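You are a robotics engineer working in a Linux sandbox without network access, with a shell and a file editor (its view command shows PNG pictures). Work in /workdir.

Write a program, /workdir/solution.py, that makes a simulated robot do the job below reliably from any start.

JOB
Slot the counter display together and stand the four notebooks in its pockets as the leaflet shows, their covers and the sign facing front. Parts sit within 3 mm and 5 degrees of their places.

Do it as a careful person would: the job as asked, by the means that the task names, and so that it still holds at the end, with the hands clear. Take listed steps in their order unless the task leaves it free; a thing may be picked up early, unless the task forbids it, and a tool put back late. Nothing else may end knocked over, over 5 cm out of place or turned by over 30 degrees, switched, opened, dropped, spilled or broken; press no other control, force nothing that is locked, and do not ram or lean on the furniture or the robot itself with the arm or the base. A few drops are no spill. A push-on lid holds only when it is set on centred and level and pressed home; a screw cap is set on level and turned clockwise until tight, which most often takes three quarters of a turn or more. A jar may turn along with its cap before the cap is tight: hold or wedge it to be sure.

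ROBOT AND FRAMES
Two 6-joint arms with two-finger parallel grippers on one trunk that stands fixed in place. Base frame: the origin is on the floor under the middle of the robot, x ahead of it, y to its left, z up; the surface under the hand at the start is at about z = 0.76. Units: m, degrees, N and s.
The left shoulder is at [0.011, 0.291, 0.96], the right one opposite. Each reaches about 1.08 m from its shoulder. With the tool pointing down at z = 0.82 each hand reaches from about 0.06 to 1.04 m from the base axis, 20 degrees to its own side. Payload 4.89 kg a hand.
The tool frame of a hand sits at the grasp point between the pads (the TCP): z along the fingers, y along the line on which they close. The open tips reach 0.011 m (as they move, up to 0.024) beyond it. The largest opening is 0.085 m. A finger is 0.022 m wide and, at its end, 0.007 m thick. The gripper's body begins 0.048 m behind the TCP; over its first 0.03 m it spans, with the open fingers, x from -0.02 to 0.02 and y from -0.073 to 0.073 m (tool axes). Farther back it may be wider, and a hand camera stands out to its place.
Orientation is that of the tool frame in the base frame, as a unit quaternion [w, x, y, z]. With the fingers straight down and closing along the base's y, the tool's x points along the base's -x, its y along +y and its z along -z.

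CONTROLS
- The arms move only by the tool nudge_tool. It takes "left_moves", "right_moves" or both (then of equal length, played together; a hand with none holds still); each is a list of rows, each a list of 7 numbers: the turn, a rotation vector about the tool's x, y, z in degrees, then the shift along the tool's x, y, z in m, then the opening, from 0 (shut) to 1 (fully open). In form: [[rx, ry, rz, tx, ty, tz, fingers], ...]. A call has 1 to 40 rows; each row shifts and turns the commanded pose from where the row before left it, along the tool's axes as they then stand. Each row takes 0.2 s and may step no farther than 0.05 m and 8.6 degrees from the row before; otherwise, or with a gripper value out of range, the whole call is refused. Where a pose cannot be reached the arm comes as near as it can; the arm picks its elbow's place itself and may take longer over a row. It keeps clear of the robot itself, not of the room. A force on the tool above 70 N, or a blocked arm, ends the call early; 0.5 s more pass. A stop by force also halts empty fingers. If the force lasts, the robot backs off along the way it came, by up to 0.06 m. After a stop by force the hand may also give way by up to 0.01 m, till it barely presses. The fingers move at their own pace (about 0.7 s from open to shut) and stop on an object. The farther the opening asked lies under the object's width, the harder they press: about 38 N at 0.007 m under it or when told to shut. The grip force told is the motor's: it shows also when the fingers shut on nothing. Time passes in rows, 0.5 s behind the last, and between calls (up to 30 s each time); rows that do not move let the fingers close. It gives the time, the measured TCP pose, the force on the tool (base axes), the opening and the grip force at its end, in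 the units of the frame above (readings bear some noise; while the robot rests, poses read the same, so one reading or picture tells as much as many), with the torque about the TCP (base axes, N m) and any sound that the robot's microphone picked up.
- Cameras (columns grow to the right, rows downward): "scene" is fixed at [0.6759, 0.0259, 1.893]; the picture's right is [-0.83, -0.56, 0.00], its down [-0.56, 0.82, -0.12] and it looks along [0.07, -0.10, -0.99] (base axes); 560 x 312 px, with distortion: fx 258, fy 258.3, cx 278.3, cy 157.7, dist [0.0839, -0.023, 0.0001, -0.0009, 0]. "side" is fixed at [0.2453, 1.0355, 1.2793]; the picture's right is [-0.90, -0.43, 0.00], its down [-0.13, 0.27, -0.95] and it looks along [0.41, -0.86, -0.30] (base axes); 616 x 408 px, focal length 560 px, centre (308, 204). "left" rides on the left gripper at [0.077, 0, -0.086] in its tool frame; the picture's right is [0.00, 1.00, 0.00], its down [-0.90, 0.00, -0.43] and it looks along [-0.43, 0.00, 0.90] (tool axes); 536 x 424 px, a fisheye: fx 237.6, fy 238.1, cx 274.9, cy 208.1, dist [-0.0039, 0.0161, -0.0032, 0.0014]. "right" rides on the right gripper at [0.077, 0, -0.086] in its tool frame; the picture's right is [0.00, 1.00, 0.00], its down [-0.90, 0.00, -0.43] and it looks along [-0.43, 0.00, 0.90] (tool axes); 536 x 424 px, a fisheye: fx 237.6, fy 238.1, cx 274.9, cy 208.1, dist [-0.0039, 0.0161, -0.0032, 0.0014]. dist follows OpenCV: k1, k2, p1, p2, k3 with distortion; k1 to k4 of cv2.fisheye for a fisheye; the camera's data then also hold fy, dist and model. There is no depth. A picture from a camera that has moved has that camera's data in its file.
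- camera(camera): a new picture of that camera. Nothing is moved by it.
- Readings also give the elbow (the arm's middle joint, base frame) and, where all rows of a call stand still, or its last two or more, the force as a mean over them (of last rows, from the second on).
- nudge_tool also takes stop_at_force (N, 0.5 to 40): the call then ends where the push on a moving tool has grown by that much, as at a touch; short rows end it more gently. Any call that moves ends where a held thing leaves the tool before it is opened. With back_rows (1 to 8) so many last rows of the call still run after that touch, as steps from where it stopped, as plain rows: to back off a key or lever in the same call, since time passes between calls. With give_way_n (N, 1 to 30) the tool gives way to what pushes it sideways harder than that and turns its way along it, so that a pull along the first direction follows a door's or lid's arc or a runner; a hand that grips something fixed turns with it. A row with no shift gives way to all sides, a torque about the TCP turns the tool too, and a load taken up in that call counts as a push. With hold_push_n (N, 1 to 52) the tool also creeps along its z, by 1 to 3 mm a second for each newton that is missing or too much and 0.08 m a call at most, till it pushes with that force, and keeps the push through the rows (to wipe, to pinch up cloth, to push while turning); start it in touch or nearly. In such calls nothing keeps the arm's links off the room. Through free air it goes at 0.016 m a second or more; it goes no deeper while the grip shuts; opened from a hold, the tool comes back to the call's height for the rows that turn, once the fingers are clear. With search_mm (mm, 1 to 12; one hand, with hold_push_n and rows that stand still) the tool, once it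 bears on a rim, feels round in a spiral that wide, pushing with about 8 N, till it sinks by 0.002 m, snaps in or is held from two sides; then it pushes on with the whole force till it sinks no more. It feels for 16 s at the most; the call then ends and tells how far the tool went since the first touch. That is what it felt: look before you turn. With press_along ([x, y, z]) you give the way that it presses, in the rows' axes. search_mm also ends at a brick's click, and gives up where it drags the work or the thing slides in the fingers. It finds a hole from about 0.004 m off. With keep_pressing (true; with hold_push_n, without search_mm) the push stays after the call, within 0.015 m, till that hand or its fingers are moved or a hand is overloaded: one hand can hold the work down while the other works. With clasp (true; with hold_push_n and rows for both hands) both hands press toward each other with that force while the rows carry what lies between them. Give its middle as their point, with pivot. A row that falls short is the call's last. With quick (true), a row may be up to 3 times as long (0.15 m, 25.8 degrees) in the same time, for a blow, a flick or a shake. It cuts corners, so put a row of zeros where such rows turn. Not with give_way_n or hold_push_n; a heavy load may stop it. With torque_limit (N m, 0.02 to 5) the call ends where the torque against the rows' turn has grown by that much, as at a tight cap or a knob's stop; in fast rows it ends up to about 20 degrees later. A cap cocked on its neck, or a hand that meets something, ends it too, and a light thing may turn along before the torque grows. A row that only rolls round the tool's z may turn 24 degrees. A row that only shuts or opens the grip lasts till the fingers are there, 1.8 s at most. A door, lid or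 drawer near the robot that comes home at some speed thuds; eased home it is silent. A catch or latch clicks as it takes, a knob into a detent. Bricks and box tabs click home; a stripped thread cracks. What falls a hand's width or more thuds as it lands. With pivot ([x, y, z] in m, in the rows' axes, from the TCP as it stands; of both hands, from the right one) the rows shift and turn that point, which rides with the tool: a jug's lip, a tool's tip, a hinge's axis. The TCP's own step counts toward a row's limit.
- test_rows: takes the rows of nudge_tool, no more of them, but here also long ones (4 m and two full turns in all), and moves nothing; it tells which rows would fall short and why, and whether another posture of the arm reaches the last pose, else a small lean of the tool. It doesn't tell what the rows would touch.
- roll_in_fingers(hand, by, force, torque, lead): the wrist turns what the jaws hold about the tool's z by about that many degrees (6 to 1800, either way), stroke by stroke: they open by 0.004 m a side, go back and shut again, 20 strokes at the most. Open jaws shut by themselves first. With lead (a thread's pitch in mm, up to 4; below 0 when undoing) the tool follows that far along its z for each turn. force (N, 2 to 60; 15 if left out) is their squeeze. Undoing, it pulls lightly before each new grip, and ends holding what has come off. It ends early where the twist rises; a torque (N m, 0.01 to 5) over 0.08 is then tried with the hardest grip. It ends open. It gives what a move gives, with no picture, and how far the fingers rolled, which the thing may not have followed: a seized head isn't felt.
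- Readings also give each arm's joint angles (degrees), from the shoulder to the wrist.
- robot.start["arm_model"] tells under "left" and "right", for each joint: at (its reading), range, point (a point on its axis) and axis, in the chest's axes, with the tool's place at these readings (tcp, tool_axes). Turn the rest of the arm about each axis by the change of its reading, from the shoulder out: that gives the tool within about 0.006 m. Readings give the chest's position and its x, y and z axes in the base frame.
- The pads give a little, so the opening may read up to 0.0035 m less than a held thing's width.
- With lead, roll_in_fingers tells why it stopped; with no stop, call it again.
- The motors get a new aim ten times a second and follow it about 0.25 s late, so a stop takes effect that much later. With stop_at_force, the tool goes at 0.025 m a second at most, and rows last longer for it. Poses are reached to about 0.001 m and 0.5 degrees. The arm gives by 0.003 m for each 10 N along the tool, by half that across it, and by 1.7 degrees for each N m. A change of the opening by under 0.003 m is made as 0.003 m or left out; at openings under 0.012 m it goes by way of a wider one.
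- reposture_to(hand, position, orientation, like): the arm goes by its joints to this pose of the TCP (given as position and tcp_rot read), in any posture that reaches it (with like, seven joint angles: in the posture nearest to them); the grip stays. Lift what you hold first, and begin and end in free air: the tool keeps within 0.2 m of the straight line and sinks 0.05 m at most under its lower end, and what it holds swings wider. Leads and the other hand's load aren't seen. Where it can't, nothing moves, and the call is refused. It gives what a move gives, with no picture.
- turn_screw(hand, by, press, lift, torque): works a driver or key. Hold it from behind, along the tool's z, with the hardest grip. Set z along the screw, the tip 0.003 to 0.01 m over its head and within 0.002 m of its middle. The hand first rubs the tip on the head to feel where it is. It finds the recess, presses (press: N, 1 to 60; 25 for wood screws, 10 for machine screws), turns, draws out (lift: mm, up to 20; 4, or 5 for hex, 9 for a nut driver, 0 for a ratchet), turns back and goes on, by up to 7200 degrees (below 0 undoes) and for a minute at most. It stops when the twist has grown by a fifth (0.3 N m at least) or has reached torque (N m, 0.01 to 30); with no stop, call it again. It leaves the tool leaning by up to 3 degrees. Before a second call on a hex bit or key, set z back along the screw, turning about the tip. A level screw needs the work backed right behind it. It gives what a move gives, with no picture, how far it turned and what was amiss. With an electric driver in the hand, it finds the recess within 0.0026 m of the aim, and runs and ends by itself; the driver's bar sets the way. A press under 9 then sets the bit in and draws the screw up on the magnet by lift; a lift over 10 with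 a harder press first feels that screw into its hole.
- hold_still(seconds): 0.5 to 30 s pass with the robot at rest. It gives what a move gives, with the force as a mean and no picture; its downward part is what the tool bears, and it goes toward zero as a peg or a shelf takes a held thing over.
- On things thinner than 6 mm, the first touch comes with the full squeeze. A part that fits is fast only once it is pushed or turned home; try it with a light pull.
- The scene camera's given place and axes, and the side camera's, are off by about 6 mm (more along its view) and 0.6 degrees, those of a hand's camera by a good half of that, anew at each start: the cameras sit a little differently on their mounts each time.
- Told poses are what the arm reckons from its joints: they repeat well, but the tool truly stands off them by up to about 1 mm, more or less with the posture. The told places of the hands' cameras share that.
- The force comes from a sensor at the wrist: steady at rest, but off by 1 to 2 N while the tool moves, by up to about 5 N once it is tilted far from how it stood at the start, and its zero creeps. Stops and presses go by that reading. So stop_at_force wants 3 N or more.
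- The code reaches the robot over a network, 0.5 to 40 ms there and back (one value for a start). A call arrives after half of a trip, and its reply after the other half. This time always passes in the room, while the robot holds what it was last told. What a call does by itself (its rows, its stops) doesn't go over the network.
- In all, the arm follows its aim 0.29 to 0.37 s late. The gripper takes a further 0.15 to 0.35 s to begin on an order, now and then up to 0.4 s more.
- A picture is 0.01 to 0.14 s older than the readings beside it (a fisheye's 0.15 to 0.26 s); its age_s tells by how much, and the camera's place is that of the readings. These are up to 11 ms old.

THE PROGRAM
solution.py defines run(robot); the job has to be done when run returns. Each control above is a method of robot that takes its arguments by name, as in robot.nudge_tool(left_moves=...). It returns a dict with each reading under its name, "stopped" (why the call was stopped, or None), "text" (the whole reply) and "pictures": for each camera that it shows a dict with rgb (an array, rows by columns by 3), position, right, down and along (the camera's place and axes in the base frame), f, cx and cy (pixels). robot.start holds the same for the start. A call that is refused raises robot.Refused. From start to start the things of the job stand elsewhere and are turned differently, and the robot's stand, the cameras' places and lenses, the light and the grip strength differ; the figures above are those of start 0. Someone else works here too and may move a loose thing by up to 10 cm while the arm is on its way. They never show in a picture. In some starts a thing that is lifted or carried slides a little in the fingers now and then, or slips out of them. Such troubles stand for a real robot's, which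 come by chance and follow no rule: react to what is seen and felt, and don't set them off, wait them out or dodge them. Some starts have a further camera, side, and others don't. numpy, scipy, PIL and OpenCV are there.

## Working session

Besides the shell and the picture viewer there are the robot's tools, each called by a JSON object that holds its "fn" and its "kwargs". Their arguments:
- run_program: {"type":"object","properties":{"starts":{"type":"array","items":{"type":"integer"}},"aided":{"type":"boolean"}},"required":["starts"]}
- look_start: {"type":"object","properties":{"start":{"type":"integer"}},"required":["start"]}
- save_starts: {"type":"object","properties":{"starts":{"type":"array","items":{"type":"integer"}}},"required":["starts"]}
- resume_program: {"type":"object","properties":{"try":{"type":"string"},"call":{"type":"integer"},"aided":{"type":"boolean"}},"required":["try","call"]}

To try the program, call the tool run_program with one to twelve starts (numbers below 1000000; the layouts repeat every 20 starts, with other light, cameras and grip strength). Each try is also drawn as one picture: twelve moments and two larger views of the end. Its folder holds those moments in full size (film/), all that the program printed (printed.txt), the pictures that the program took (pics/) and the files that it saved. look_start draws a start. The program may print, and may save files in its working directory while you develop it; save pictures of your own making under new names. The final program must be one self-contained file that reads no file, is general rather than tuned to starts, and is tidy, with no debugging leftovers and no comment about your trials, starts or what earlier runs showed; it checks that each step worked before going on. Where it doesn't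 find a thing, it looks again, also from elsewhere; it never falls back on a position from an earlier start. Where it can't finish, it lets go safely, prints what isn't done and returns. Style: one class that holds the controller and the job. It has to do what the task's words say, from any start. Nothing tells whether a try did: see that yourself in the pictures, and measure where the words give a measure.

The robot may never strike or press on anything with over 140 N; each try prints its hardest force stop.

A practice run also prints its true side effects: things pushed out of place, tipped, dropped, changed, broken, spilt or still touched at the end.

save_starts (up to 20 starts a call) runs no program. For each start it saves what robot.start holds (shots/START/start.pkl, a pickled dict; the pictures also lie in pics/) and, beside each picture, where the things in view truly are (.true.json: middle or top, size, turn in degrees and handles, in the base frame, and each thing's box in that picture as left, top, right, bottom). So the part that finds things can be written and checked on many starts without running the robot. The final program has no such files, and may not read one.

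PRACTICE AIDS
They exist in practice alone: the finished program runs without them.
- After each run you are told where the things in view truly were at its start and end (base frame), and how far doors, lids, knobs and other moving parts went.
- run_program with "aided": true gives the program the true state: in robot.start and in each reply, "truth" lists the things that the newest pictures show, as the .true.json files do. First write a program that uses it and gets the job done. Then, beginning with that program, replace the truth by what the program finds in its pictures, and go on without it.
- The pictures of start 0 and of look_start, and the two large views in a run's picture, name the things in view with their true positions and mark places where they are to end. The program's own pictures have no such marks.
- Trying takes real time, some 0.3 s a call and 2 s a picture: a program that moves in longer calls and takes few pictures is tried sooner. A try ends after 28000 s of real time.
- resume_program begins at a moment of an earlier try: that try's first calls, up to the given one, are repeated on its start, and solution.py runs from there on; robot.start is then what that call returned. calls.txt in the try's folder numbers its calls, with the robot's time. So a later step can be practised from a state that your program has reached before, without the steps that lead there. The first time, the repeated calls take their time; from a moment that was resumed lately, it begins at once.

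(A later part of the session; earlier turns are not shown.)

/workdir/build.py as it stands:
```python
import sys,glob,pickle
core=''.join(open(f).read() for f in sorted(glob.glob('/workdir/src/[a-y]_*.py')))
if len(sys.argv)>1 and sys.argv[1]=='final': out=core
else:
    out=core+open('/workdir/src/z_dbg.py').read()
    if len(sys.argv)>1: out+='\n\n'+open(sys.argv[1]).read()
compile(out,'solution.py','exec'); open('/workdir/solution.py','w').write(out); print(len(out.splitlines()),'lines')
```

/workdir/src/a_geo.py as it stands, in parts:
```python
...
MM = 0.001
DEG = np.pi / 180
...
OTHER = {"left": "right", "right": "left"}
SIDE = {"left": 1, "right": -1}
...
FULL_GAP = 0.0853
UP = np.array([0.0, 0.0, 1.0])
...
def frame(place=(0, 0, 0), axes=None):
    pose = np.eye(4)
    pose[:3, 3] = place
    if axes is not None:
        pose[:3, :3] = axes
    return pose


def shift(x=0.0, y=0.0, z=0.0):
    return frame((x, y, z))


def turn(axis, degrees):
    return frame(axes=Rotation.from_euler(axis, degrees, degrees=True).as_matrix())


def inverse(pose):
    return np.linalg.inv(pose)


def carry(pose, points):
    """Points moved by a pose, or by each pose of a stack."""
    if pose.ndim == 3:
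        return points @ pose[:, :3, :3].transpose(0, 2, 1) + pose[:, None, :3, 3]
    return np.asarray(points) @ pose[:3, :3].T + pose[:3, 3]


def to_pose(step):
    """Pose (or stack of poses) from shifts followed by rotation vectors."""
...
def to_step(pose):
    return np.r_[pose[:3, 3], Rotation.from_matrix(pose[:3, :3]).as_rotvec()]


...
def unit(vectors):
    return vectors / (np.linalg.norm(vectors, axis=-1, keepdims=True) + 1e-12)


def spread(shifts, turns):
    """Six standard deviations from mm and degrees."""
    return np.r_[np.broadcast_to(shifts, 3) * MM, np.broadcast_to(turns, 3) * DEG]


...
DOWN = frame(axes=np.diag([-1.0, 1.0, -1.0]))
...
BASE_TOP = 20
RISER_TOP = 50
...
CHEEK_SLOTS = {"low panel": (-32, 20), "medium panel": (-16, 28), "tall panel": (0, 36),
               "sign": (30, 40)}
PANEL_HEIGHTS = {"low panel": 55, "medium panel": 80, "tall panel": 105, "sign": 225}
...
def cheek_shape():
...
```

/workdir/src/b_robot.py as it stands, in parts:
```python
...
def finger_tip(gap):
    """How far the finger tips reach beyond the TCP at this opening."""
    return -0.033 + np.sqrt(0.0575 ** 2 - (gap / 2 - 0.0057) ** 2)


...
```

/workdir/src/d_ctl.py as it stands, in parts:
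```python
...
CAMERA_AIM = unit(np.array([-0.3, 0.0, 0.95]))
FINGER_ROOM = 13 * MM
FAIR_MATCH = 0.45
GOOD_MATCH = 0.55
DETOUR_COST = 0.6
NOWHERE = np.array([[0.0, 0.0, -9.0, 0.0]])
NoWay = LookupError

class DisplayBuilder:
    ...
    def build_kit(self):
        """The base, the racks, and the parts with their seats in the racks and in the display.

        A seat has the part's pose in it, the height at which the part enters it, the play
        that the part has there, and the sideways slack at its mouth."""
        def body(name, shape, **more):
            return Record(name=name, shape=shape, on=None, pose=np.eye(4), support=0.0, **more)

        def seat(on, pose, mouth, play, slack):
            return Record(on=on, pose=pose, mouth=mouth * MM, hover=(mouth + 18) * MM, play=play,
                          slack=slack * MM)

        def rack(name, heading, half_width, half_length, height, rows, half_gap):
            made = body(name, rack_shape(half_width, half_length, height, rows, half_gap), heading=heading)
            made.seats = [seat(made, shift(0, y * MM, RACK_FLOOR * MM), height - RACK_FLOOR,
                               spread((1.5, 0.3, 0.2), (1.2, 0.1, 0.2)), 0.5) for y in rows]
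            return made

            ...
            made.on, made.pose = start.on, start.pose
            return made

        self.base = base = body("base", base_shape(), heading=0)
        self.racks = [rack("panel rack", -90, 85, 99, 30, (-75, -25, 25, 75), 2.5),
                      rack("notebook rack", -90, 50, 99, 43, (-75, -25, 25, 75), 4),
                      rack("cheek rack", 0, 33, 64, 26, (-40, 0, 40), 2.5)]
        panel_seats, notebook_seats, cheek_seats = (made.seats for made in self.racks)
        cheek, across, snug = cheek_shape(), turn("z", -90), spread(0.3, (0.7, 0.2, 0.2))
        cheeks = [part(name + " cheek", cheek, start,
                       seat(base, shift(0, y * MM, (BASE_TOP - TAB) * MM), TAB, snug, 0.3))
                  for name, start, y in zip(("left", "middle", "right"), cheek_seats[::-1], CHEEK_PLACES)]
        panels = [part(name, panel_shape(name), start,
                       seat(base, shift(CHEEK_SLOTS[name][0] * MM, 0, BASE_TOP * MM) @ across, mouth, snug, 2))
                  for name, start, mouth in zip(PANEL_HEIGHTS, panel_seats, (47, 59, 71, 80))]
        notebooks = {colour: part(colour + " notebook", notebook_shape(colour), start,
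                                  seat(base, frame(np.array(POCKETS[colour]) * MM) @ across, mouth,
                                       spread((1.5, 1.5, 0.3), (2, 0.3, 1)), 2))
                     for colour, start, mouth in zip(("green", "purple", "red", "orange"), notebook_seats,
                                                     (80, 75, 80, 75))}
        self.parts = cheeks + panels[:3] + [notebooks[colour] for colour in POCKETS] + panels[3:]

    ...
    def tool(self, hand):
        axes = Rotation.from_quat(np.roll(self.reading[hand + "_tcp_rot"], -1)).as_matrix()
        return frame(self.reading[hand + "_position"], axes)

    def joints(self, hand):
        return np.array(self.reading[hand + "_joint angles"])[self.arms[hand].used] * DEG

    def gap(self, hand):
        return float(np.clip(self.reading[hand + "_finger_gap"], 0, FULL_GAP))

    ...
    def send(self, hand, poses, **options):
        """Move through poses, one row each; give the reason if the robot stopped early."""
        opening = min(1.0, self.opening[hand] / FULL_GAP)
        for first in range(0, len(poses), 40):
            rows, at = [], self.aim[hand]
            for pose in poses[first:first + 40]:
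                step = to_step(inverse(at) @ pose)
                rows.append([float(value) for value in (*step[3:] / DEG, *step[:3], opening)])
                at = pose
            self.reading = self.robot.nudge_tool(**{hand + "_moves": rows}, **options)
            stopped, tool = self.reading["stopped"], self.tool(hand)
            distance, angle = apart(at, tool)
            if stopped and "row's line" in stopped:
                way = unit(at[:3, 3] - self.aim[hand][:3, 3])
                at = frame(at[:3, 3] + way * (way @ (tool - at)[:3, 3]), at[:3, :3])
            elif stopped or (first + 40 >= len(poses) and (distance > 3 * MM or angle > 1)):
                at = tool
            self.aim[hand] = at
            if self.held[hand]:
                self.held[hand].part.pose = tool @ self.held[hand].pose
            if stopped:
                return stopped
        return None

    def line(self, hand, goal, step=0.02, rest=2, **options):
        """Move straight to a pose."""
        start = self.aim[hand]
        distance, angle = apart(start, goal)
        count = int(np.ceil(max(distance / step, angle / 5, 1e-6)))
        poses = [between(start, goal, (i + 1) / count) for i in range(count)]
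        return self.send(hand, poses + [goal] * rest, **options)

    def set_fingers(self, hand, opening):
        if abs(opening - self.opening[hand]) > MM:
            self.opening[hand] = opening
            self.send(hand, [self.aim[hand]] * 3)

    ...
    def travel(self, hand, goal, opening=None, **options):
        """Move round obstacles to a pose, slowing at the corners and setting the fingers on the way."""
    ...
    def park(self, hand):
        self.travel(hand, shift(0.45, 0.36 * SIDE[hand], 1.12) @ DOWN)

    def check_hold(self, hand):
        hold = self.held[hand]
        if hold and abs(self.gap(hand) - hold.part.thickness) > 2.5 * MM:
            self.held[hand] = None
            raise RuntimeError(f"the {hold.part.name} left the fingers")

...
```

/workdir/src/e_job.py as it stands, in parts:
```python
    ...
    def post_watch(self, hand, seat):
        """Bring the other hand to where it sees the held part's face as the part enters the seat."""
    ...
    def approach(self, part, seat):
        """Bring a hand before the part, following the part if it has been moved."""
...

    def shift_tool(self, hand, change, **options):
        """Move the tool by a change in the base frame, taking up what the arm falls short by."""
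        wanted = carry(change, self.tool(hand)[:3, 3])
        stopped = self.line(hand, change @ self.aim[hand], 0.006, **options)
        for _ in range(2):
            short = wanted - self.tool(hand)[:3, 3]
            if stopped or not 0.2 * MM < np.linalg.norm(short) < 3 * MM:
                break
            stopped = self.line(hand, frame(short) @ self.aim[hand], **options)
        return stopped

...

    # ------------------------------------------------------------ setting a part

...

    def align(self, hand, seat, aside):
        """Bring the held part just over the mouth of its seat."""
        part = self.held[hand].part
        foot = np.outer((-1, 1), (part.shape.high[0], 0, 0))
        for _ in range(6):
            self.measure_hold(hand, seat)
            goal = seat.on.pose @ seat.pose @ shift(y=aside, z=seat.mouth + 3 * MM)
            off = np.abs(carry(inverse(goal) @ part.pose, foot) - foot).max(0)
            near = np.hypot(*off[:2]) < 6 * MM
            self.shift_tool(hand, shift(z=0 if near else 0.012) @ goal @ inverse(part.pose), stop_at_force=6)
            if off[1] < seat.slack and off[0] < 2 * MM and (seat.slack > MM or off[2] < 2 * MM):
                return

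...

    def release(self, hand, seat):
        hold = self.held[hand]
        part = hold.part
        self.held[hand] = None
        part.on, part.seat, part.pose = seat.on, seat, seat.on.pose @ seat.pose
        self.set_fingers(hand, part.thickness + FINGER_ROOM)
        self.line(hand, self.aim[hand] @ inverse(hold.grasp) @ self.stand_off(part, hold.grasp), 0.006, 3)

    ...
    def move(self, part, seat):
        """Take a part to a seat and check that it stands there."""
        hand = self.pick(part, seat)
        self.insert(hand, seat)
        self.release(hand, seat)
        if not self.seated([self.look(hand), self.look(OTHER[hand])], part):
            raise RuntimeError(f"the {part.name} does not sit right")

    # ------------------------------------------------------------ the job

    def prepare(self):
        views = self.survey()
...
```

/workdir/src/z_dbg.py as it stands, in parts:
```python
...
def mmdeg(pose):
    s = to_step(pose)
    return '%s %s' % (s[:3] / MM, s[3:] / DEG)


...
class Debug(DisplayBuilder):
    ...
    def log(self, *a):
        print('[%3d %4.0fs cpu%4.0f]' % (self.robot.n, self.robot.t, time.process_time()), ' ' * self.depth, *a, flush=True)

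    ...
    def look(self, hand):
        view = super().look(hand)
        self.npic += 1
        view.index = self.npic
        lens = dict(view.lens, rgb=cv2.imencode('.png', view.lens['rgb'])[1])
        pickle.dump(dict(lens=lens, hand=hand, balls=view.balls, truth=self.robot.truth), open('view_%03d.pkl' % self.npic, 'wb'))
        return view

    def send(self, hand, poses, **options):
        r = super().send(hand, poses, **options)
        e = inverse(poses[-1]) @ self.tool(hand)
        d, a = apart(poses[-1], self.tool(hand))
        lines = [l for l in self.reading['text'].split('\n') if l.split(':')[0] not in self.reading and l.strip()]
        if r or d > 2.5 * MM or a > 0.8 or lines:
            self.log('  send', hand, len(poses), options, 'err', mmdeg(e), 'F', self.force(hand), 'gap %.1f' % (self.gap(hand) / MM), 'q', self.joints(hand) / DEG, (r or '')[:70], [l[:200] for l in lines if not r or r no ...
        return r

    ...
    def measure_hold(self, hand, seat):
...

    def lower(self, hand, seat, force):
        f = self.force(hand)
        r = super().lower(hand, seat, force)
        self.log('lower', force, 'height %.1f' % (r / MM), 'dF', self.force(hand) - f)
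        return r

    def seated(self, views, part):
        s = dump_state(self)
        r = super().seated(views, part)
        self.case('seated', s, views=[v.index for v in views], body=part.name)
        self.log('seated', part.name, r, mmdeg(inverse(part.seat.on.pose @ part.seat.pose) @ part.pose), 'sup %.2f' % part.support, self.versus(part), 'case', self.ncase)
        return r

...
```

```bash
cd /workdir && python3 - <<'EOF'
import re
d=open('src/d_ctl.py').read()
old=d[d.index("            stopped, tool = self.reading[\"stopped\"], self.tool(hand)"):d.index("            self.aim[hand] = at\n")]
new='''            stopped, tool = self.reading["stopped"], self.tool(hand)
            if stopped and "row's line" in stopped:
                way = unit(at[:3, 3] - self.aim[hand][:3, 3])
                at = frame(at[:3, 3] + way * (way @ (tool - at)[:3, 3]), at[:3, :3])
            elif stopped:
                at = tool
            elif first + 40 >= len(poses):
                error = to_step(inverse(at) @ tool)
                at = at @ to_pose(error * np.where(np.abs(error) > spread(2, 0.8), 1, AIM_GAINS))
'''
d=d.replace(old,new)
d=d.replace('''        """Move through poses, one row each; give the reason if the robot stopped early."""''','''        """Move through poses, one row each; give the reason if the robot stopped early.

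        Rows count from the robot's commanded pose, which aim follows with the readings' help."""''')
d=d.replace("DETOUR_COST = 0.6\n","DETOUR_COST = 0.6\nAIM_GAINS = np.repeat((0.6, 0.3), 3)\n")
old=d[d.index("        A seat has the part's pose in it"):d.index("        def body(name")]
d=d.replace(old,'''        A seat has the part's pose in it, the height at which the part enters it, the play that
        the part has there, whether its mouth has to be felt for, and the pushes that it takes."""
''')
d=d.replace('''        def seat(on, pose, mouth, play, slack):
            return Record(on=on, pose=pose, mouth=mouth * MM, hover=(mouth + 18) * MM, play=play,
                          slack=slack * MM)''','''        def seat(on, pose, mouth, play, narrow=False, snug=False):
            return Record(on=on, pose=pose, mouth=mouth * MM, hover=(mouth + 20) * MM, play=play,
                          narrow=narrow, snug=snug)''')
d=d.replace("spread((1.5, 0.3, 0.2), (1.2, 0.1, 0.2)), 0.5) for","spread((1.5, 0.3, 0.2), (1.2, 0.1, 0.2)), narrow=True) for")
d=d.replace("cheek, across, snug = cheek_shape()","cheek, across, close = cheek_shape()")
d=d.replace("TAB, snug, 0.3))","TAB, close, narrow=True, snug=True))").replace("mouth, snug, 2))","mouth, close, snug=True))")
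d=d.replace("spread((1.5, 1.5, 0.3), (2, 0.3, 1)), 2))","spread((1.5, 1.5, 0.3), (2, 0.3, 1))))")
open('src/d_ctl.py','w').write(d)

e=open('src/e_job.py').read()
a=e.index("    def shift_tool("); b=e.index("    # ------------------------------------------------------------ setting a part")
e=e[:a]+'''    def grip(self, part, seat):
        """Close a hand on a part; give that hand."""
        hand, grasp = self.approach(part, seat)
        stand_off = part.pose @ self.stand_off(part, grasp)
        self.line(hand, stand_off, 0.006)
        blocked = self.line(hand, part.pose @ grasp, 0.005, stop_at_force=6)
        if not blocked:
            self.set_fingers(hand, 0.0)
        if blocked or abs(self.gap(hand) - part.thickness) > 2 * MM:
            self.set_fingers(hand, part.thickness + FINGER_ROOM)
            self.line(hand, stand_off, 0.01)
            raise RuntimeError(f"the fingers missed the {part.name}")
        self.held[hand] = Record(part=part, grasp=grasp, pose=inverse(grasp))
        part.on = None
        return hand

    def pick(self, part, seat):
        """Take a part and lift it clear; give the hand that holds it."""
        hand = self.grip(part, seat)
        self.line(hand, shift(z=part.seat.hover) @ self.aim[hand], 0.004)
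        self.check_hold(hand)
        return hand

'''+e[b:]
a=e.index("    def align("); b=e.index("    def release(")
e=e[:a]+'''    def offset(self, part, seat, height=0.0):
        """How far the ends of the part's foot are from their places: along, across and in height."""
        foot = np.outer((-1, 1), (part.shape.high[0], 0, 0))
        goal = seat.on.pose @ seat.pose @ shift(z=height)
        return np.abs(carry(inverse(goal) @ part.pose, foot) - foot).max(0)

    def height(self, part, seat):
        return (inverse(seat.on.pose @ seat.pose) @ part.pose)[2, 3]

    def over(self, hand, seat, height):
        """The tool pose that has the held part at a height over its seat."""
        return shift(z=height) @ seat.on.pose @ seat.pose @ inverse(self.held[hand].pose)

    def align(self, hand, seat):
        """Bring the held part just over the mouth of its seat."""
        part, height = self.held[hand].part, seat.mouth + 3 * MM
        for _ in range(6):
            self.measure_hold(hand, seat)
            off = self.offset(part, seat, height)
            if np.all(off < (1.5 * MM, 1.0 * MM, 2.5 * MM)):
                return
            if np.hypot(*off[:2]) > 8 * MM:
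                self.travel(hand, self.over(hand, seat, seat.hover))
            else:
                self.line(hand, self.over(hand, seat, height), 0.005, stop_at_force=6)
        if np.any(off > 3 * MM):
            raise RuntimeError(f"the {part.name} does not come over its place")

    def lower(self, hand, seat, level, force):
        """Let the held part down to a level in its seat, or till it bears that force."""
        part, start = self.held[hand].part, self.aim[hand]
        height = self.height(part, seat)
        levels = [height]
        while levels[-1] > level or len(levels) < 2:
            careful = levels[-1] > seat.mouth - 4 * MM or levels[-1] < 3 * MM
            levels.append(levels[-1] - (1 if careful else 2.5) * MM)
        self.send(hand, [shift(z=step - height) @ start for step in levels[1:]], stop_at_force=force)
        self.check_hold(hand)

    def enter(self, hand, seat):
        """Bring the held part's foot into the mouth of its seat, feeling for it if need be."""
        part = self.held[hand].part
        for _ in range(4):
            self.align(hand, seat)
            self.lower(hand, seat, seat.mouth - 8 * MM, 4)
            if seat.narrow and self.height(part, seat) > seat.mouth - 2.5 * MM:
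                down = [float(value) for value in -self.aim[hand][2, :3]]
                self.send(hand, [self.aim[hand]] * 2, hold_push_n=10, search_mm=2.5, press_along=down)
                self.check_hold(hand)
            if self.height(part, seat) < seat.mouth - 2.5 * MM:
                return
            self.line(hand, shift(z=6 * MM) @ self.aim[hand], 0.003)
        raise RuntimeError(f"the {part.name} does not go into the {seat.on.name}")

    def push_home(self, hand, seat):
        """Let the held part down, or push it, till the cameras see it at the bottom of its seat."""
        part = self.held[hand].part
        for force in (16, 26, 36) if seat.snug else (4, 8):
            self.lower(hand, seat, -4 * MM - 0.7 * MM * force, force)
            self.measure_hold(hand, seat)
            if self.offset(part, seat)[2] < 1.7 * MM:
                return
        if self.height(part, seat) > seat.mouth - 8 * MM:
            raise RuntimeError(f"the {part.name} does not go down in the {seat.on.name}")

    def insert(self, hand, seat):
        self.travel(hand, self.over(hand, seat, seat.hover))
        self.post_watch(hand, seat)
        self.enter(hand, seat)
        self.push_home(hand, seat)

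'''+e[b:]
open('src/e_job.py','w').write(e)

z=open('src/z_dbg.py').read()
a=z.index("    def lower("); b=z.index("    def seated(")
z=z[:a]+'''    def lower(self, hand, seat, level, force):
        f, part = self.force(hand), self.held[hand].part
        super().lower(hand, seat, level, force)
        self.log('lower', force, 'vs seat', mmdeg(inverse(seat.on.pose @ seat.pose) @ part.pose), 'dF', self.force(hand) - f)

'''+z[b:]
z=z.replace("(r or '')[:70]","(r or '')[:110]").replace("'q', self.joints(hand) / DEG, ","")
z=z.replace("if r or d > 2.5 * MM or a > 0.8 or lines:","if (r and not (options.get('stop_at_force') and 'changed by' in r and self.held[hand])) or (not r and (d > 2.5 * MM or a > 0.8)) or lines:")
open('src/z_dbg.py','w').write(z)
EOF
grep -n "POCKETS = " -A2 src/a_geo.py; grep -n "slack" src/d_ctl.py src/e_job.py; python3 build.py
```

```text
207:POCKETS = {"green": (-24, -51.5, BASE_TOP), "red": (-24, 51.5, BASE_TOP),
208-           "purple": (-8, -51.5, RISER_TOP), "orange": (-8, 51.5, RISER_TOP)}
209-RACK_FLOOR = 8
1583 lines
```

```bash
cd /workdir && python3 - <<'EOF'
a=open('src/a_geo.py').read()
a=a.replace('''POCKETS = {"green": (-24, -51.5, BASE_TOP), "red": (-24, 51.5, BASE_TOP),
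           "purple": (-8, -51.5, RISER_TOP), "orange": (-8, 51.5, RISER_TOP)}''','''# Half a millimetre ahead of its pocket's middle a notebook has no room to stay leaning.
POCKETS = {"green": (-24.5, -51.5, BASE_TOP), "red": (-24.5, 51.5, BASE_TOP),
           "purple": (-8.5, -51.5, RISER_TOP), "orange": (-8.5, 51.5, RISER_TOP)}''')
open('src/a_geo.py','w').write(a)
EOF
python3 build.py
```

```text
1584 lines
```

{"fn": "run_program", "kwargs": {"starts": [9], "aided": true}}

```text
start 9: the program ran to its end; ended at 365 s after 178 calls; force stops 0; side effects: display medium is still touched; display low is still touched; picture: runs/011_start9/film.png
truly, at the start (base frame, m): plywood cheek middle [0.8, -0.2, 0.816], turned -85.0 degrees; plywood cheek middle [0.803, -0.239, 0.816], turned -85.0 degrees; plywood cheek middle [0.806, -0.279, 0.816], turned -85.0 degrees; low cross panel middle [0.657, 0.229, 0.795], turned -56.0 degrees; medium cross panel middle [0.698, 0.257, 0.808], turned -56.0 degrees; tall cross panel middle [0.739, 0.285, 0.82], turned -56.0 degrees; display sign middle [0.778, 0.312, 0.881], turned -56.0 degrees; green display notebook middle [0.749, -0.399, 0.841], turned -88.0 degrees; purple display notebook middle [0.799, -0.397, 0.841], turned -88.0 degrees; red display notebook middle [0.848, -0.395, 0.841], turned -88.0 degrees; orange display notebook middle [0.898, -0.393, 0.841], turned -88.0 degrees; panel holder middle [0.719, 0.271, 0.775], turned -56.0 degrees
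truly, at the end (base frame, m): plywood cheek middle [0.744, 0.07, 0.814], turned -91.0 degrees; plywood cheek middle [0.743, -0.033, 0.822], turned -91.0 degrees; plywood cheek middle [0.742, -0.135, 0.831], turned -91.0 degrees; low cross panel middle [0.711, -0.032, 0.818], turned -91.0 degrees; medium cross panel middle [0.727, -0.032, 0.831], turned -91.0 degrees; tall cross panel middle [0.739, 0.285, 0.82], turned -56.0 degrees; display sign middle [0.778, 0.312, 0.881], turned -56.0 degrees; green display notebook middle [0.749, -0.399, 0.841], turned -88.0 degrees; purple display notebook middle [0.799, -0.397, 0.841], turned -88.0 degrees; red display notebook middle [0.848, -0.395, 0.841], turned -88.0 degrees; orange display notebook middle [0.898, -0.393, 0.841], turned -88.0 degrees; display base middle [0.742, -0.034, 0.795], turned -91.0 degrees; cheek holder middle [0.803, -0.242, 0.773], turned -84.0 degrees; leaflet middle [1.069, -0.001, 0.893], turned -98.0 degrees; panel holder middle [0.719, 0.271, 0.775], turned -56.0 degrees; notebook holder middle [0.824, -0.396, 0.781], turned -88.0 degrees
7  0.72 0.8  0.65] moved [0.41 0.04 0.36] [-0.08  0.13  0.  ] vs truth [-0.41  0.27 -0.28] yaw 0.3 tilt 0 case 35
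[161  337s cpu  20]  hold medium panel vs seat [-0.01 -0.28 79.78] [-0.18 -0.26  0.21] | in hand [0.15 0.06 0.17] [-0.11  0.09 -0.11] | holder [-0.13 -0.03 -0.23] [0.01 0.02 0.  ] sup 0.73 0.83 case 36
[164  340s cpu  20]  hold medium panel vs seat [-0.3  -0.11 62.72] [-0.03 -0.26  0.15] | in hand [-0.26 -0.35  0.09] [ 0.    0.   -0.06] | holder [-0.13  0.06 -0.06] [ 0.   -0.01 -0.  ] sup 0.69 0.79 case 37
[165  343s cpu  20]  lower 4 vs seat [ 0.31  0.06 49.72] [-0.03 -0.26 -0.01] dF [ 0.1 -1.2  0.5]
[166  347s cpu  20]  lower 16 vs seat [ 4.   -0.18 15.05] [ 0.38 -0.17 -0.09] dF [ 0.1  0.3 -0.1]
[168  347s cpu  21]  hold medium panel vs seat [-0.43 -0.25 14.83] [0.33 4.68 0.08] | in hand [-4.59  0.14  0.41] [-0.08  4.73  0.1 ] | holder [0.2  0.07 0.62] [-0.13  0.03 -0.06] sup 0.76 0.59 case 38
[169  352s cpu  21]  lower 26 vs seat [-2.04  0.59  0.19] [0.08 4.6  0.15] dF [-1.3  3.7  1.9]
[171  352s cpu  21]  hold medium panel vs seat [-0.98  0.49  2.65] [0.06 1.5  0.06] | in hand [1.35 0.06 2.4 ] [-0.04 -2.96 -0.03] | holder [ 0.15 -0.4  -0.17] [0.14 0.01 0.06] sup 0.76 0.71 case 39
[172  360s cpu  21]    send left 32 {'stop_at_force': 36} err [ -3.83   0.28 -16.89] [-0.4  -0.05  0.17] F [-6.   3.9 32.3] gap 4.1  []
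[172  360s cpu  21]  lower 36 vs seat [  0.42   0.82 -12.42] [ 0.3   1.58 -0.1 ] dF [-5.1  0.5 30.2]
[174  360s cpu  22]  hold medium panel vs seat [-4.62  0.65 -4.56] [0.33 5.51 0.01] | in hand [-5.34 -0.02  7.72] [-0.01  3.95  0.07] | holder [0.11 0.08 0.  ] [ 0.02  0.03 -0.03] sup 0.63 0.73 case 40
[176  365s cpu  22]    send left 9 {} err [ 0.69 -1.48 19.47] [-0.27  0.33  0.17] F [ 0.5  0.5 -5.1] gap 16.8  []
[178  365s cpu  22]  seated medium panel False [-1.44 -0.15  0.32] [-0.65  0.24  1.01] sup 0.24 vs truth [  6.49   1.93 -11.54] yaw 1.8 tilt 5 case 41
[178  365s cpu  22]  !!! FAIL RuntimeError('the medium panel does not sit right')
Traceback (most recent call last):
  File "solution.py", line 1569, in run
    J.build()
    ~~~~~~~^^
  File "solution.py", line 1391, in build
    self.move(part, part.home)
    ~~~~~~~~~^^^^^^^^^^^^^^^^^
  File "solution.py", line 1551, in move
    return super().move(part, seat)
           ~~~~~~~~~~~~^^^^^^^^^^^^
  File "solution.py", line 1371, in move
    raise RuntimeError(f"the {part.name} does not sit right")
RuntimeError: the medium panel does not sit right

[178  365s cpu  22]  END
```

```bash
cd /workdir; cut -c1-230 runs/011_start9/printed.txt | head -75; python3 replay.py 011 38 40 41
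```

```text
[  6    8s cpu   2]  find base score 0.82 [746.   -27.67 760.  ] 0.0  case 1
[  6    8s cpu   3]  find panel rack score 0.71 [714.27 271.64 760.  ] -56.0 vs truth [-4.73  0.64  0.  ] yaw 0.0 tilt 0 case 2
[  6    8s cpu   4]  find notebook rack score 0.69 [ 821.04 -388.85  760.  ] -87.0  case 3
[  6    8s cpu   5]  find cheek rack score 0.71 [ 796.81 -235.71  760.  ] 5.0 vs truth [-6.19  3.29 -0.  ] yaw 0.0 tilt 0 case 4
[ 19   38s cpu   6]  calibrate left [ 1.26  0.96 -3.08] [-0.21  0.16  0.03] base [749.94 -29.86 759.63] sup 0.85 vs truth [-0.05  0.15 -0.37] yaw -0.0 tilt 0 case 5
[ 33   70s cpu   7]  calibrate right [-2.    0.59 -1.65] [-0.1  -0.23  0.27] base [749.98 -30.46 758.52] sup 0.92 vs truth [-0.05 -0.46 -1.48] yaw 0.1 tilt 0 case 6
[ 34   76s cpu   8]  locate panel rack True agree [0.9  0.63] sup [0.46 0.7  0.78 0.64 0.7 ] moved [ 2.21  3.98 -1.85] [0.03 0.   0.25] vs truth [-0.2   1.02 -1.85] yaw 0.3 tilt 0 case 7
[ 34   76s cpu   8]  locate notebook rack True agree [0.83 0.64] sup [0.59 0.73 0.51 0.6  0.55] moved [ 6.12  1.28 -1.2 ] [-0.01  0.02 -0.65]  case 8
[ 34   76s cpu   8]  locate cheek rack True agree [0.94 0.51] sup [0.35 0.65 0.61 0.62] moved [ 2.73 -4.28 -1.04] [-0.    0.   -0.04]  case 9
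[ 34   76s cpu   8]  === MOVE left cheek to base right x 12 z -7 lean 0 flip 0 cost 0.14
[ 36   81s cpu   8]  locate cheek rack True agree [0.97 0.6 ] sup [0.59 0.78 0.68 0.66] moved [ 4.27 -1.13  0.06] [ 0.01 -0.05 -0.17] vs truth [ 1.25 -1.49 -0.98] yaw -0.2 tilt 0 case 10
[ 39   89s cpu   9]  locate cheek rack True agree [0.96 0.68] sup [0.63 0.84 0.75 0.76] moved [ 0.03  0.59 -0.02] [ 0.03 -0.02  0.06] vs truth [ 1.22 -0.9  -0.99] yaw -0.1 tilt 0 case 11
[ 48  110s cpu   9]  hold left cheek vs seat [ 0.18 -0.46 36.02] [-0.38  0.4   0.22] | in hand [ 0.28 -0.51  0.26] [-0.1   0.39  0.15] | holder [ 0.33  0.04 -0.27] [0.04 0.04 0.01] sup 0.78 0.82 case 12
[ 51  112s cpu   9]  hold left cheek vs seat [-0.4   0.16 18.96] [ 0.04 -0.11 -0.27] | in hand [ 0.56 -0.19  0.24] [-0.06 -0.22  0.08] | holder [ 0.17 -0.12  0.17] [-0.02 -0.05 -0.01] sup 0.78 0.82 case 13
[ 52  115s cpu   9]  lower 4 vs seat [ 0.06 -0.05  8.94] [ 0.04 -0.23 -0.27] dF [-0.5  0.5  3.2]
[ 53  118s cpu   9]  lower 16 vs seat [0.45 0.25 0.54] [ 0.04 -0.23 -0.27] dF [ 0.3 -0.9 -3. ]
[ 55  118s cpu  10]  hold left cheek vs seat [ 0.   -0.04  0.29] [-0.09  0.24 -0.17] | in hand [-0.4  -0.24 -0.42] [-0.11  0.46  0.1 ] | holder [ 0.03  0.05 -0.19] [ 0.01 -0.02 -0.01] sup 0.79 0.83 case 14
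[ 59  123s cpu  10]  seated left cheek True [0.13 0.2  0.38] [ 0.15  0.02 -0.09] sup 0.79 vs truth [ 0.03 -0.5  -1.23] yaw 0.1 tilt 0 case 15
[ 59  123s cpu  10]  === MOVE middle cheek to base right x 12 z -7 lean 0 flip 0 cost 0.13
[ 63  134s cpu  10]  locate cheek rack True agree [0.95 0.63] sup [0.63 0.76 0.67] moved [ 0.06 -0.95 -0.09] [-0.02  0.04  0.17] vs truth [ 1.37 -0.84 -1.08] yaw 0.0 tilt 0 case 16
[ 66  142s cpu  11]  locate cheek rack True agree [0.94 0.71] sup [0.69 0.82 0.75] moved [ 0.22  0.4  -0.25] [ 0.   -0.02  0.09] vs truth [ 1.55 -0.43 -1.33] yaw 0.1 tilt 0 case 17
[ 77  166s cpu  11]  hold middle cheek vs seat [-0.87 -0.27 35.4 ] [0.02 0.72 0.03] | in hand [-0.86 -0.57 -0.29] [-0.14  0.83  0.18] | holder [-0.22  0.04  0.07] [ 0.02  0.06 -0.05] sup 0.81 0.83 case 18
[ 80  168s cpu  11]  hold middle cheek vs seat [-0.29 -0.42 19.45] [-0.07  0.18  0.05] | in hand [-0.26 -0.17  0.41] [-0.07 -0.21  0.01] | holder [-0.21 -0.13  0.09] [ 0.02 -0.01 -0.01] sup 0.84 0.84 case 19
[ 81  170s cpu  11]  lower 4 vs seat [-0.29 -0.23 16.35] [-0.07  0.18  0.05] dF [-0.4 -1.1  0.5]
[ 82  175s cpu  11]    send right 2 {'hold_push_n': 10, 'search_mm': 2.5, 'press_along': [0.012627357716148608, -0.0038298966421848484, 0.9999129370744331]} err [ 0.07  0.47 15.9 ] [-0.12  0.04 -0.02] F [0.  0.  1.8] gap 4.1 stopp
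[ 83  177s cpu  11]  lower 16 vs seat [0.16 0.52 0.4 ] [ 0.04 -0.05  0.05] dF [ 0.1 -0.1  0. ]
[ 85  177s cpu  12]  hold middle cheek vs seat [-0.45 -0.11  0.55] [0.03 0.34 0.13] | in hand [-0.35 -0.45  0.27] [-0.07  0.37  0.12] | holder [0.26 0.17 0.13] [-0.05 -0.02  0.03] sup 0.78 0.83 case 20
[ 89  182s cpu  12]  seated middle cheek True [-0.32 -0.1   0.4 ] [0.07 0.28 0.14] sup 0.81 vs truth [-0.06 -0.64 -0.93] yaw 0.3 tilt 0 case 21
[ 89  182s cpu  12]  === MOVE right cheek to base right x 12 z -7 lean 0 flip 0 cost 0.13
[ 93  192s cpu  12]  locate cheek rack True agree [0.91 0.65] sup [0.65 0.79] moved [-1.02 -1.08  0.41] [-0.02  0.03  0.31] vs truth [ 0.63 -0.59 -0.92] yaw 0.4 tilt 0 case 22
[ 96  200s cpu  13]  locate cheek rack True agree [0.88 0.73] sup [0.75 0.82] moved [0.44 0.27 0.4 ] [ 0.06 -0.01 -0.02] vs truth [ 1.04 -0.3  -0.52] yaw 0.4 tilt 0 case 23
[105  220s cpu  13]  hold right cheek vs seat [ 1.35 -0.51 35.74] [ 0.09 -0.43  0.16] | in hand [ 1.05 -0.6   0.19] [ 0.04 -0.24  0.31] | holder [-0.49 -0.13  0.44] [0.01 0.02 0.02] sup 0.77 0.82 case 24
[108  222s cpu  13]  hold right cheek vs seat [-0.11  0.22 18.56] [-0.01 -0.12  0.07] | in hand [ 0.31  0.05 -0.77] [-0.11 -0.22 -0.04] | holder [-0.01  0.11 -0.3 ] [-0.01  0.05  0.04] sup 0.74 0.81 case 25
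[109  225s cpu  13]  lower 4 vs seat [0.09 0.21 8.86] [-0.01 -0.12  0.07] dF [ 0.4  0.1 -1.5]
[110  229s cpu  13]  lower 16 vs seat [0.54 0.22 0.32] [-0.13 -0.35  0.07] dF [-1.   0.4  0.9]
[112  229s cpu  14]  hold right cheek vs seat [-0.06  0.16  0.59] [-0.19  0.07  0.13] | in hand [-0.66 -0.15  0.36] [-0.07  0.38  0.06] | holder [-0.06 -0.09  0.08] [-0.   -0.04 -0.  ] sup 0.73 0.81 case 26
[116  234s cpu  14]  seated right cheek True [ 0.16 -0.29  0.76] [-0.53 -0.15  0.21] sup 0.74 vs truth [-0.2  -0.33 -0.46] yaw 0.4 tilt 0 case 27
[116  234s cpu  14]  === MOVE low panel to base left x 20 z 0 lean 0 flip 0 cost 0.31
[122  249s cpu  14]  locate panel rack True agree [0.89 0.73] sup [0.54 0.88 0.73 0.82 0.77] moved [ 0.13 -0.62  1.4 ] [-0.03 -0.02  0.06] vs truth [-0.64  0.58 -0.45] yaw 0.3 tilt 0 case 28
[126  259s cpu  15]  locate panel rack True agree [0.87 0.69] sup [0.55 0.8  0.79 0.83 0.1 ] moved [0.38 0.09 0.32] [ 0.13 -0.04 -0.06] vs truth [-0.39  0.3  -0.12] yaw 0.3 tilt 0 case 29
[136  283s cpu  16]  hold low panel vs seat [ 1.24 -0.62 66.27] [-0.16  0.3   0.36] | in hand [ 0.36 -0.02  0.01] [-0.1   0.16 -0.01] | holder [0.54 0.72 0.8 ] [-0.02  0.08 -0.16] sup 0.81 0.76 case 30
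[139  285s cpu  16]  hold low panel vs seat [-0.93 -0.19 50.02] [ 0.21  0.12 -0.17] | in hand [-0.42  0.16  0.01] [-0.1  -0.12  0.04] | holder [0.16 0.05 0.1 ] [-0.02  0.07  0.01] sup 0.82 0.69 case 31
[140  288s cpu  16]  lower 4 vs seat [-0.39  0.07 37.43] [ 0.13 -0.12 -0.17] dF [-0.1  0.   1.6]
[141  294s cpu  16]  lower 16 vs seat [ 0.43  0.16 -0.24] [ 0.21 -0.04 -0.17] dF [ 0.8 -0.2 -0.3]
[143  294s cpu  16]  hold low panel vs seat [0.31 0.18 0.57] [ 0.12  0.13 -0.15] | in hand [ 0.16 -0.13  1.03] [ 0.02  0.18 -0.03] | holder [-0.12 -0.3   0.29] [ 0.01 -0.12 -0.05] sup 0.85 0.68 case 32
[147  299s cpu  17]  seated low panel True [ 0.4  -0.6   0.31] [-1.52  0.    0.1 ] sup 0.85 vs truth [ 0.16 -0.27 -0.57] yaw 0.1 tilt 1 case 33
[147  299s cpu  19]  === MOVE medium panel to base left x 20 z 3 lean 0 flip 0 cost 0.65
[150  310s cpu  19]  locate panel rack True agree [0.85 0.67] sup [0.68 0.86 0.69 0.49] moved [-0.4  -0.11 -0.51] [-0.05 -0.11 -0.01] vs truth [-0.71  0.6  -0.64] yaw 0.3 tilt 0 case 34
[153  318s cpu  19]  locate panel rack True agree [0.87 0.74] sup [0.7  0.72 0.8  0.65] moved [0.41 0.04 0.36] [-0.08  0.13  0.  ] vs truth [-0.41  0.27 -0.28] yaw 0.3 tilt 0 case 35
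[161  337s cpu  20]  hold medium panel vs seat [-0.01 -0.28 79.78] [-0.18 -0.26  0.21] | in hand [0.15 0.06 0.17] [-0.11  0.09 -0.11] | holder [-0.13 -0.03 -0.23] [0.01 0.02 0.  ] sup 0.73 0.83 case 36
[164  340s cpu  20]  hold medium panel vs seat [-0.3  -0.11 62.72] [-0.03 -0.26  0.15] | in hand [-0.26 -0.35  0.09] [ 0.    0.   -0.06] | holder [-0.13  0.06 -0.06] [ 0.   -0.01 -0.  ] sup 0.69 0.79 case 37
[165  343s cpu  20]  lower 4 vs seat [ 0.31  0.06 49.72] [-0.03 -0.26 -0.01] dF [ 0.1 -1.2  0.5]
[166  347s cpu  20]  lower 16 vs seat [ 4.   -0.18 15.05] [ 0.38 -0.17 -0.09] dF [ 0.1  0.3 -0.1]
[168  347s cpu  21]  hold medium panel vs seat [-0.43 -0.25 14.83] [0.33 4.68 0.08] | in hand [-4.59  0.14  0.41] [-0.08  4.73  0.1 ] | holder [0.2  0.07 0.62] [-0.13  0.03 -0.06] sup 0.76 0.59 case 38
[169  352s cpu  21]  lower 26 vs seat [-2.04  0.59  0.19] [0.08 4.6  0.15] dF [-1.3  3.7  1.9]
[171  352s cpu  21]  hold medium panel vs seat [-0.98  0.49  2.65] [0.06 1.5  0.06] | in hand [1.35 0.06 2.4 ] [-0.04 -2.96 -0.03] | holder [ 0.15 -0.4  -0.17] [0.14 0.01 0.06] sup 0.76 0.71 case 39
[172  360s cpu  21]    send left 32 {'stop_at_force': 36} err [ -3.83   0.28 -16.89] [-0.4  -0.05  0.17] F [-6.   3.9 32.3] gap 4.1  []
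[172  360s cpu  21]  lower 36 vs seat [  0.42   0.82 -12.42] [ 0.3   1.58 -0.1 ] dF [-5.1  0.5 30.2]
[174  360s cpu  22]  hold medium panel vs seat [-4.62  0.65 -4.56] [0.33 5.51 0.01] | in hand [-5.34 -0.02  7.72] [-0.01  3.95  0.07] | holder [0.11 0.08 0.  ] [ 0.02  0.03 -0.03] sup 0.63 0.73 case 40
[176  365s cpu  22]    send left 9 {} err [ 0.69 -1.48 19.47] [-0.27  0.33  0.17] F [ 0.5  0.5 -5.1] gap 16.8  []
[178  365s cpu  22]  seated medium panel False [-1.44 -0.15  0.32] [-0.65  0.24  1.01] sup 0.24 vs truth [  6.49   1.93 -11.54] yaw 1.8 tilt 5 case 41
[178  365s cpu  22]  !!! FAIL RuntimeError('the medium panel does not sit right')
Traceback (most recent call last):
  File "solution.py", line 1569, in run
    J.build()
    ~~~~~~~^^
  File "solution.py", line 1391, in build
    self.move(part, part.home)
    ~~~~~~~~~^^^^^^^^^^^^^^^^^
  File "solution.py", line 1551, in move
    return super().move(part, seat)
           ~~~~~~~~~~~~^^^^^^^^^^^^
  File "solution.py", line 1371, in move
    raise RuntimeError(f"the {part.name} does not sit right")
RuntimeError: the medium panel does not sit right
```

View /workdir/v/o.png

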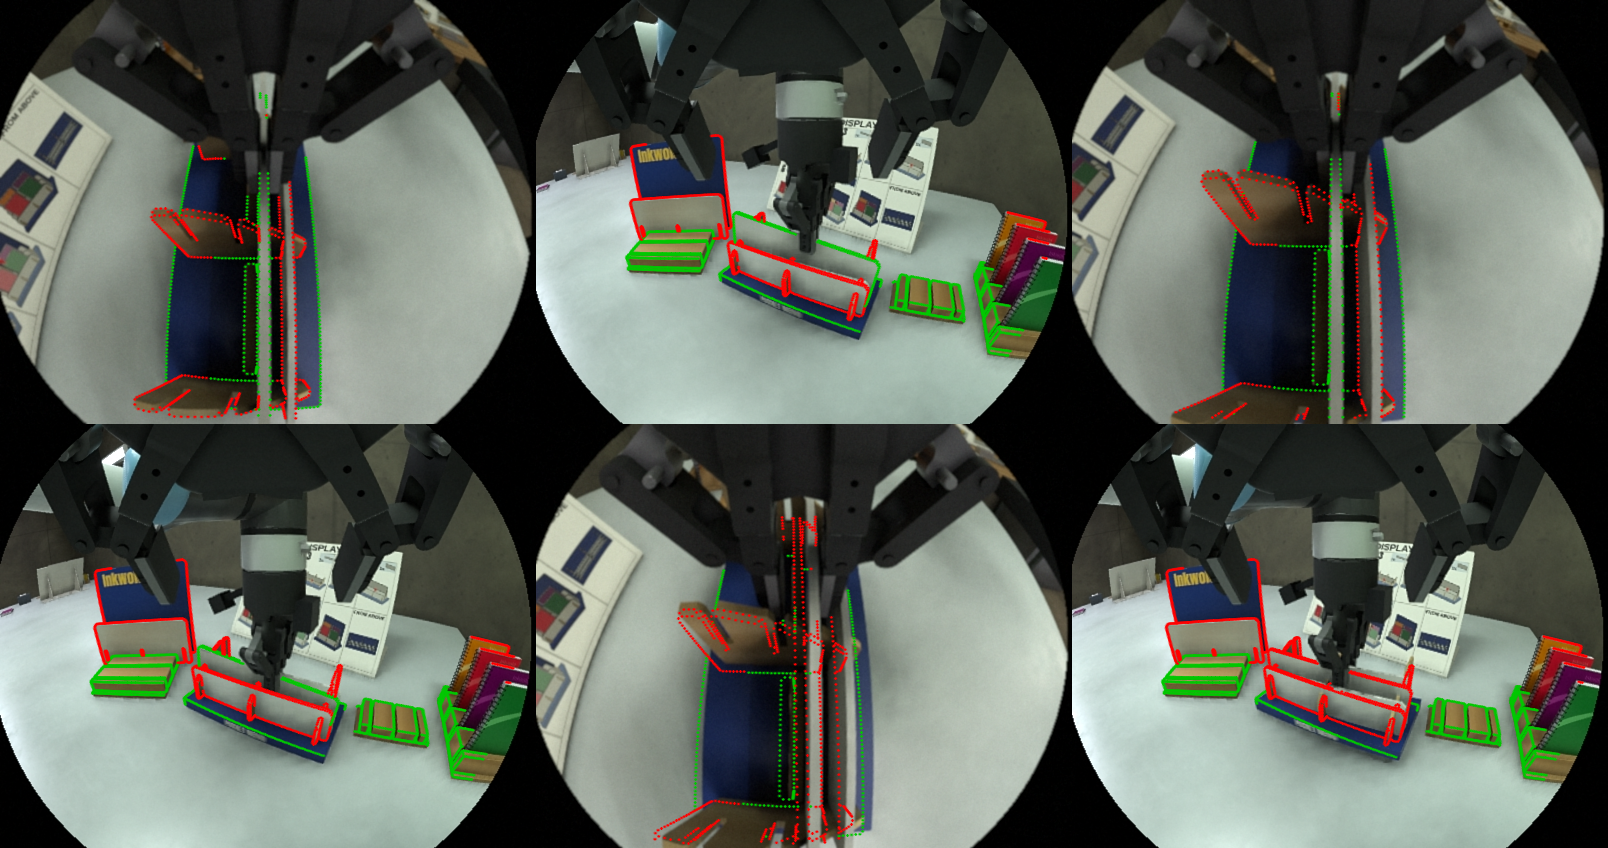

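```bash
cd /workdir && python3 - <<'EOF'
d=open('src/d_ctl.py').read()
d=d.replace('''the part has there, whether its mouth has to be felt for, and the pushes that it takes."""''','''the part has there, and whether its mouth has to be felt for. A snug seat also has the
        height under which the part stands by itself, and the spots to press it home on."""''')
d=d.replace('''        def seat(on, pose, mouth, play, narrow=False, snug=False):
            return Record(on=on, pose=pose, mouth=mouth * MM, hover=(mouth + 20) * MM, play=play,
                          narrow=narrow, snug=snug)''','''        def seat(on, pose, mouth, play, narrow=False, firm=2.5, spots=()):
            return Record(on=on, pose=pose, mouth=mouth * MM, hover=(mouth + 20) * MM, play=play,
                          narrow=narrow, firm=firm * MM, spots=[np.array(spot) * MM for spot in spots])''')
d=d.replace('''TAB, close, narrow=True, snug=True))''','''TAB, close, narrow=True,
                            firm=8, spots=[(19, 0, 96)]))''')
d=d.replace('''mouth, close, snug=True))''','''mouth, close,
                            firm=CHEEK_SLOTS[name][1] - 10,
                            spots=[(x, 0, PANEL_HEIGHTS[name]) for x in (-80, 80)]))''')
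d=d.replace("FINGER_ROOM = 13 * MM\n","FINGER_ROOM = 13 * MM\nLEAST_ROOM = 8.4 * MM\n")
open('src/d_ctl.py','w').write(d)

e=open('src/e_job.py').read()
a=e.index("    def enter("); b=e.index("    def seated(")
e=e[:a]+'''    def enter(self, hand, seat):
        """Bring the held part's foot into the mouth of its seat, feeling for it if need be."""
        part = self.held[hand].part
        self.lower(hand, seat, seat.mouth - 8 * MM, 4)
        if seat.narrow and self.height(part, seat) > seat.mouth - 2.5 * MM:
            down = [float(value) for value in -self.aim[hand][2, :3]]
            self.send(hand, [self.aim[hand]] * 2, hold_push_n=10, search_mm=2.5, press_along=down)
            self.check_hold(hand)
        return self.height(part, seat) < seat.mouth - 2.5 * MM

    def sink(self, hand, seat):
        """Let the held part down, or push it, till it would stand by itself."""
        part = self.held[hand].part
        for force in (13, 21) if seat.spots else (4, 7):
            if self.height(part, seat) > MM:
                self.lower(hand, seat, -(4 + 0.7 * force) * MM, force)
            if self.height(part, seat) < seat.firm:
                return True
        self.measure_hold(hand, seat)
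        return self.height(part, seat) < seat.firm

    def insert(self, hand, seat):
        part = self.held[hand].part
        self.travel(hand, self.over(hand, seat, seat.hover))
        self.post_watch(hand, seat)
        for _ in range(4):
            self.align(hand, seat)
            if self.enter(hand, seat) and self.sink(hand, seat):
                return
            rise = seat.mouth + 6 * MM - self.height(part, seat)
            if self.line(hand, shift(z=rise) @ self.aim[hand], 0.003, stop_at_force=4):
                return
        raise RuntimeError(f"the {part.name} does not go into the {seat.on.name}")

    def release(self, hand, seat):
        hold = self.held[hand]
        part = hold.part
        self.held[hand] = None
        part.on, part.seat = seat.on, seat
        self.set_fingers(hand, part.thickness + LEAST_ROOM)
        away = self.aim[hand] @ inverse(hold.grasp) @ self.stand_off(part, hold.grasp)
        self.line(hand, away @ shift(z=-0.01), 0.005, 3, stop_at_force=4)

    def press(self, hand, spot, start, level, force):
        """Press with the shut fingers from one height over a spot to another; give the height left."""
        tool = frame(spot + UP * finger_tip(0)) @ turn("z", -40 * SIDE[hand]) @ DOWN
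        self.travel(hand, shift(z=start) @ tool, 0.0)
        self.line(hand, shift(z=level) @ tool, 0.003, 0, stop_at_force=force)
        left = (self.tool(hand) - tool)[2, 3]
        self.line(hand, shift(z=start) @ tool, 0.01, 0)
        return left

    def press_home(self, hand, part):
        """Press a part down, end by end in short stages, till it stands on the base."""
        seat, height = part.seat, max(0.0, self.height(part, part.seat))
        self.park(OTHER[hand])
        spots = carry(seat.on.pose @ seat.pose, np.array(seat.spots))
        start, levels = 2 * height + 0.02, np.arange(height - 8 * MM, 0, -8 * MM)
        for level, force in [(level, 20) for level in levels] + [(-0.02, 16), (-0.025, 26), (-0.03, 40)]:
            heights = [self.press(hand, spot, start, level, force) for spot in spots]
            if level < 0 and max(heights) < 2 * MM:
                return
        raise RuntimeError(f"the {part.name} does not go home")

'''+e[b:]
e=e.replace('''        self.release(hand, seat)
        if not self.seated([self.look(hand), self.look(OTHER[hand])], part):
''','''        self.release(hand, seat)
        if seat.spots:
            self.press_home(hand, part)
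            self.set_fingers(hand, FULL_GAP)
        part.pose = seat.on.pose @ seat.pose
        if not self.seated([self.look(each) for each in (hand, OTHER[hand])[:1 if seat.spots else 2]], part):
''')
open('src/e_job.py','w').write(e)

z=open('src/z_dbg.py').read()
b=z.index("    def seated(")
z=z[:b]+'''    def press(self, hand, spot, start, level, force):
        r = super().press(hand, spot, start, level, force)
        self.log('press y %.0f level %.0f force %d -> %.1f' % (spot[1] / MM, level / MM, force, r / MM))
        return r

'''+z[b:]
z=z.replace("'changed by' in r and self.held[hand]))","'changed by' in r and (self.held[hand] or not self.opening[hand])))")
z=z.replace("len(poses), options, 'err'","len(poses), {k: v for k, v in options.items() if k != 'press_along'}, 'err'")
open('src/z_dbg.py','w').write(z)
EOF
cat t_plan.py; ls runs/011_start9 | grep state
```

```text
import time,sys,glob
exec(''.join(open(f).read() for f in sorted(glob.glob('src/[a-e]_*.py')))+open('devlib.py').read())
class Fake:
    """kinematic stand-in"""
    def __init__(s,d): s.start=d; s.state=dict(d); s.rows=0; s.calls=0; s.J=None; s.minease=99; s.minroom=1
    def nudge_tool(s,**k):
        s.calls+=1; J=s.J
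        for h in HANDS:
            if h+'_moves' in k:
                T=J.aim[h].copy()
                for r in k[h+'_moves']:
                    assert np.linalg.norm(r[:3])<8.6 and np.linalg.norm(r[3:6])<0.05,r
                    T=T@to_pose(np.r_[r[3:6],np.array(r[:3])*DEG]); s.rows+=1
                    q,e=solve_joints(J.arms[h],T[None]); s.minease=min(s.minease,e[0])
                s.state[h+'_position']=T[:3,3]; s.state[h+'_tcp_rot']=np.roll(Rotation.from_matrix(T[:3,:3]).as_quat(),1)
                a=np.array(s.state[h+'_joint angles'],float); a[J.arms[h].used]=q[0]/DEG; s.state[h+'_joint angles']=a
                s.state[h+'_finger_gap']=max(r[6]*FULL_GAP,s.thick)
        s.state['stopped']=None
        return dict(s.state)
class Blind(DisplayBuilder):
    def look(s,h): return Record()
    def locate(s,v,b): return True
    def measure_hold(s,h,seat): pass
    def seated(s,v,p): return True
    def pick(s,p,seat): s.robot.thick=p.thickness; return super().pick(p,seat)
def setup(i,cls=DisplayBuilder):
    d=load(f'shots/{i}/start.pkl'); F=Fake(d); J=cls(F); F.J=J; F.thick=0; R=true_racks(i)
    J.bodies=[J.base]+J.racks+J.parts
    for b in [J.base]+J.racks: relocate(b,R[b.name],J.bodies)
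    return J
def desc(p,pl):
    g=pl.grasp
    return '%s%d,%d/%d%s c%.1f'%(pl.hand[0].upper(),g[0,3]/MM,(g[2,3]-p.shape.high[2])/MM,round(np.degrees(np.arctan2(g[0,2],-g[2,2]))),'f' if g[1,1]<0 else '',pl.cost)
if __name__=='__main__':
  for i in (map(int,sys.argv[1:]) if len(sys.argv)>1 else range(20)):
    t=time.time(); J=setup(i,Blind); out=''
    try:
        for h in HANDS: J.line(h,shift(0.58,0.24*SIDE[h],1.15)@DOWN)
        for h in HANDS: J.park(h)
        for p in J.parts:
            d=J.plan_detour(p)
            if d.mover: out+=' [%s %s]'%(d.mover.name,desc(d.mover,J.plan_grasp(d.mover,d.seat))); J.move(d.mover,d.seat)
            out+=' '+desc(p,J.plan_grasp(p,p.home))+'|'
            J.move(p,p.home)
        for h in HANDS: J.park(h)
    except (RuntimeError,LookupError) as ex: out+=' FAIL %s %s'%(p.name,ex)
    print(i,J.base.pose[:2,3],out,'calls',J.robot.calls,'rows',J.robot.rows,'ease %.0f'%J.robot.minease,'%.0fs'%(time.time()-t))
state_034.pkl
state_059.pkl
state_089.pkl
state_116.pkl
state_147.pkl
state_end.pkl
```

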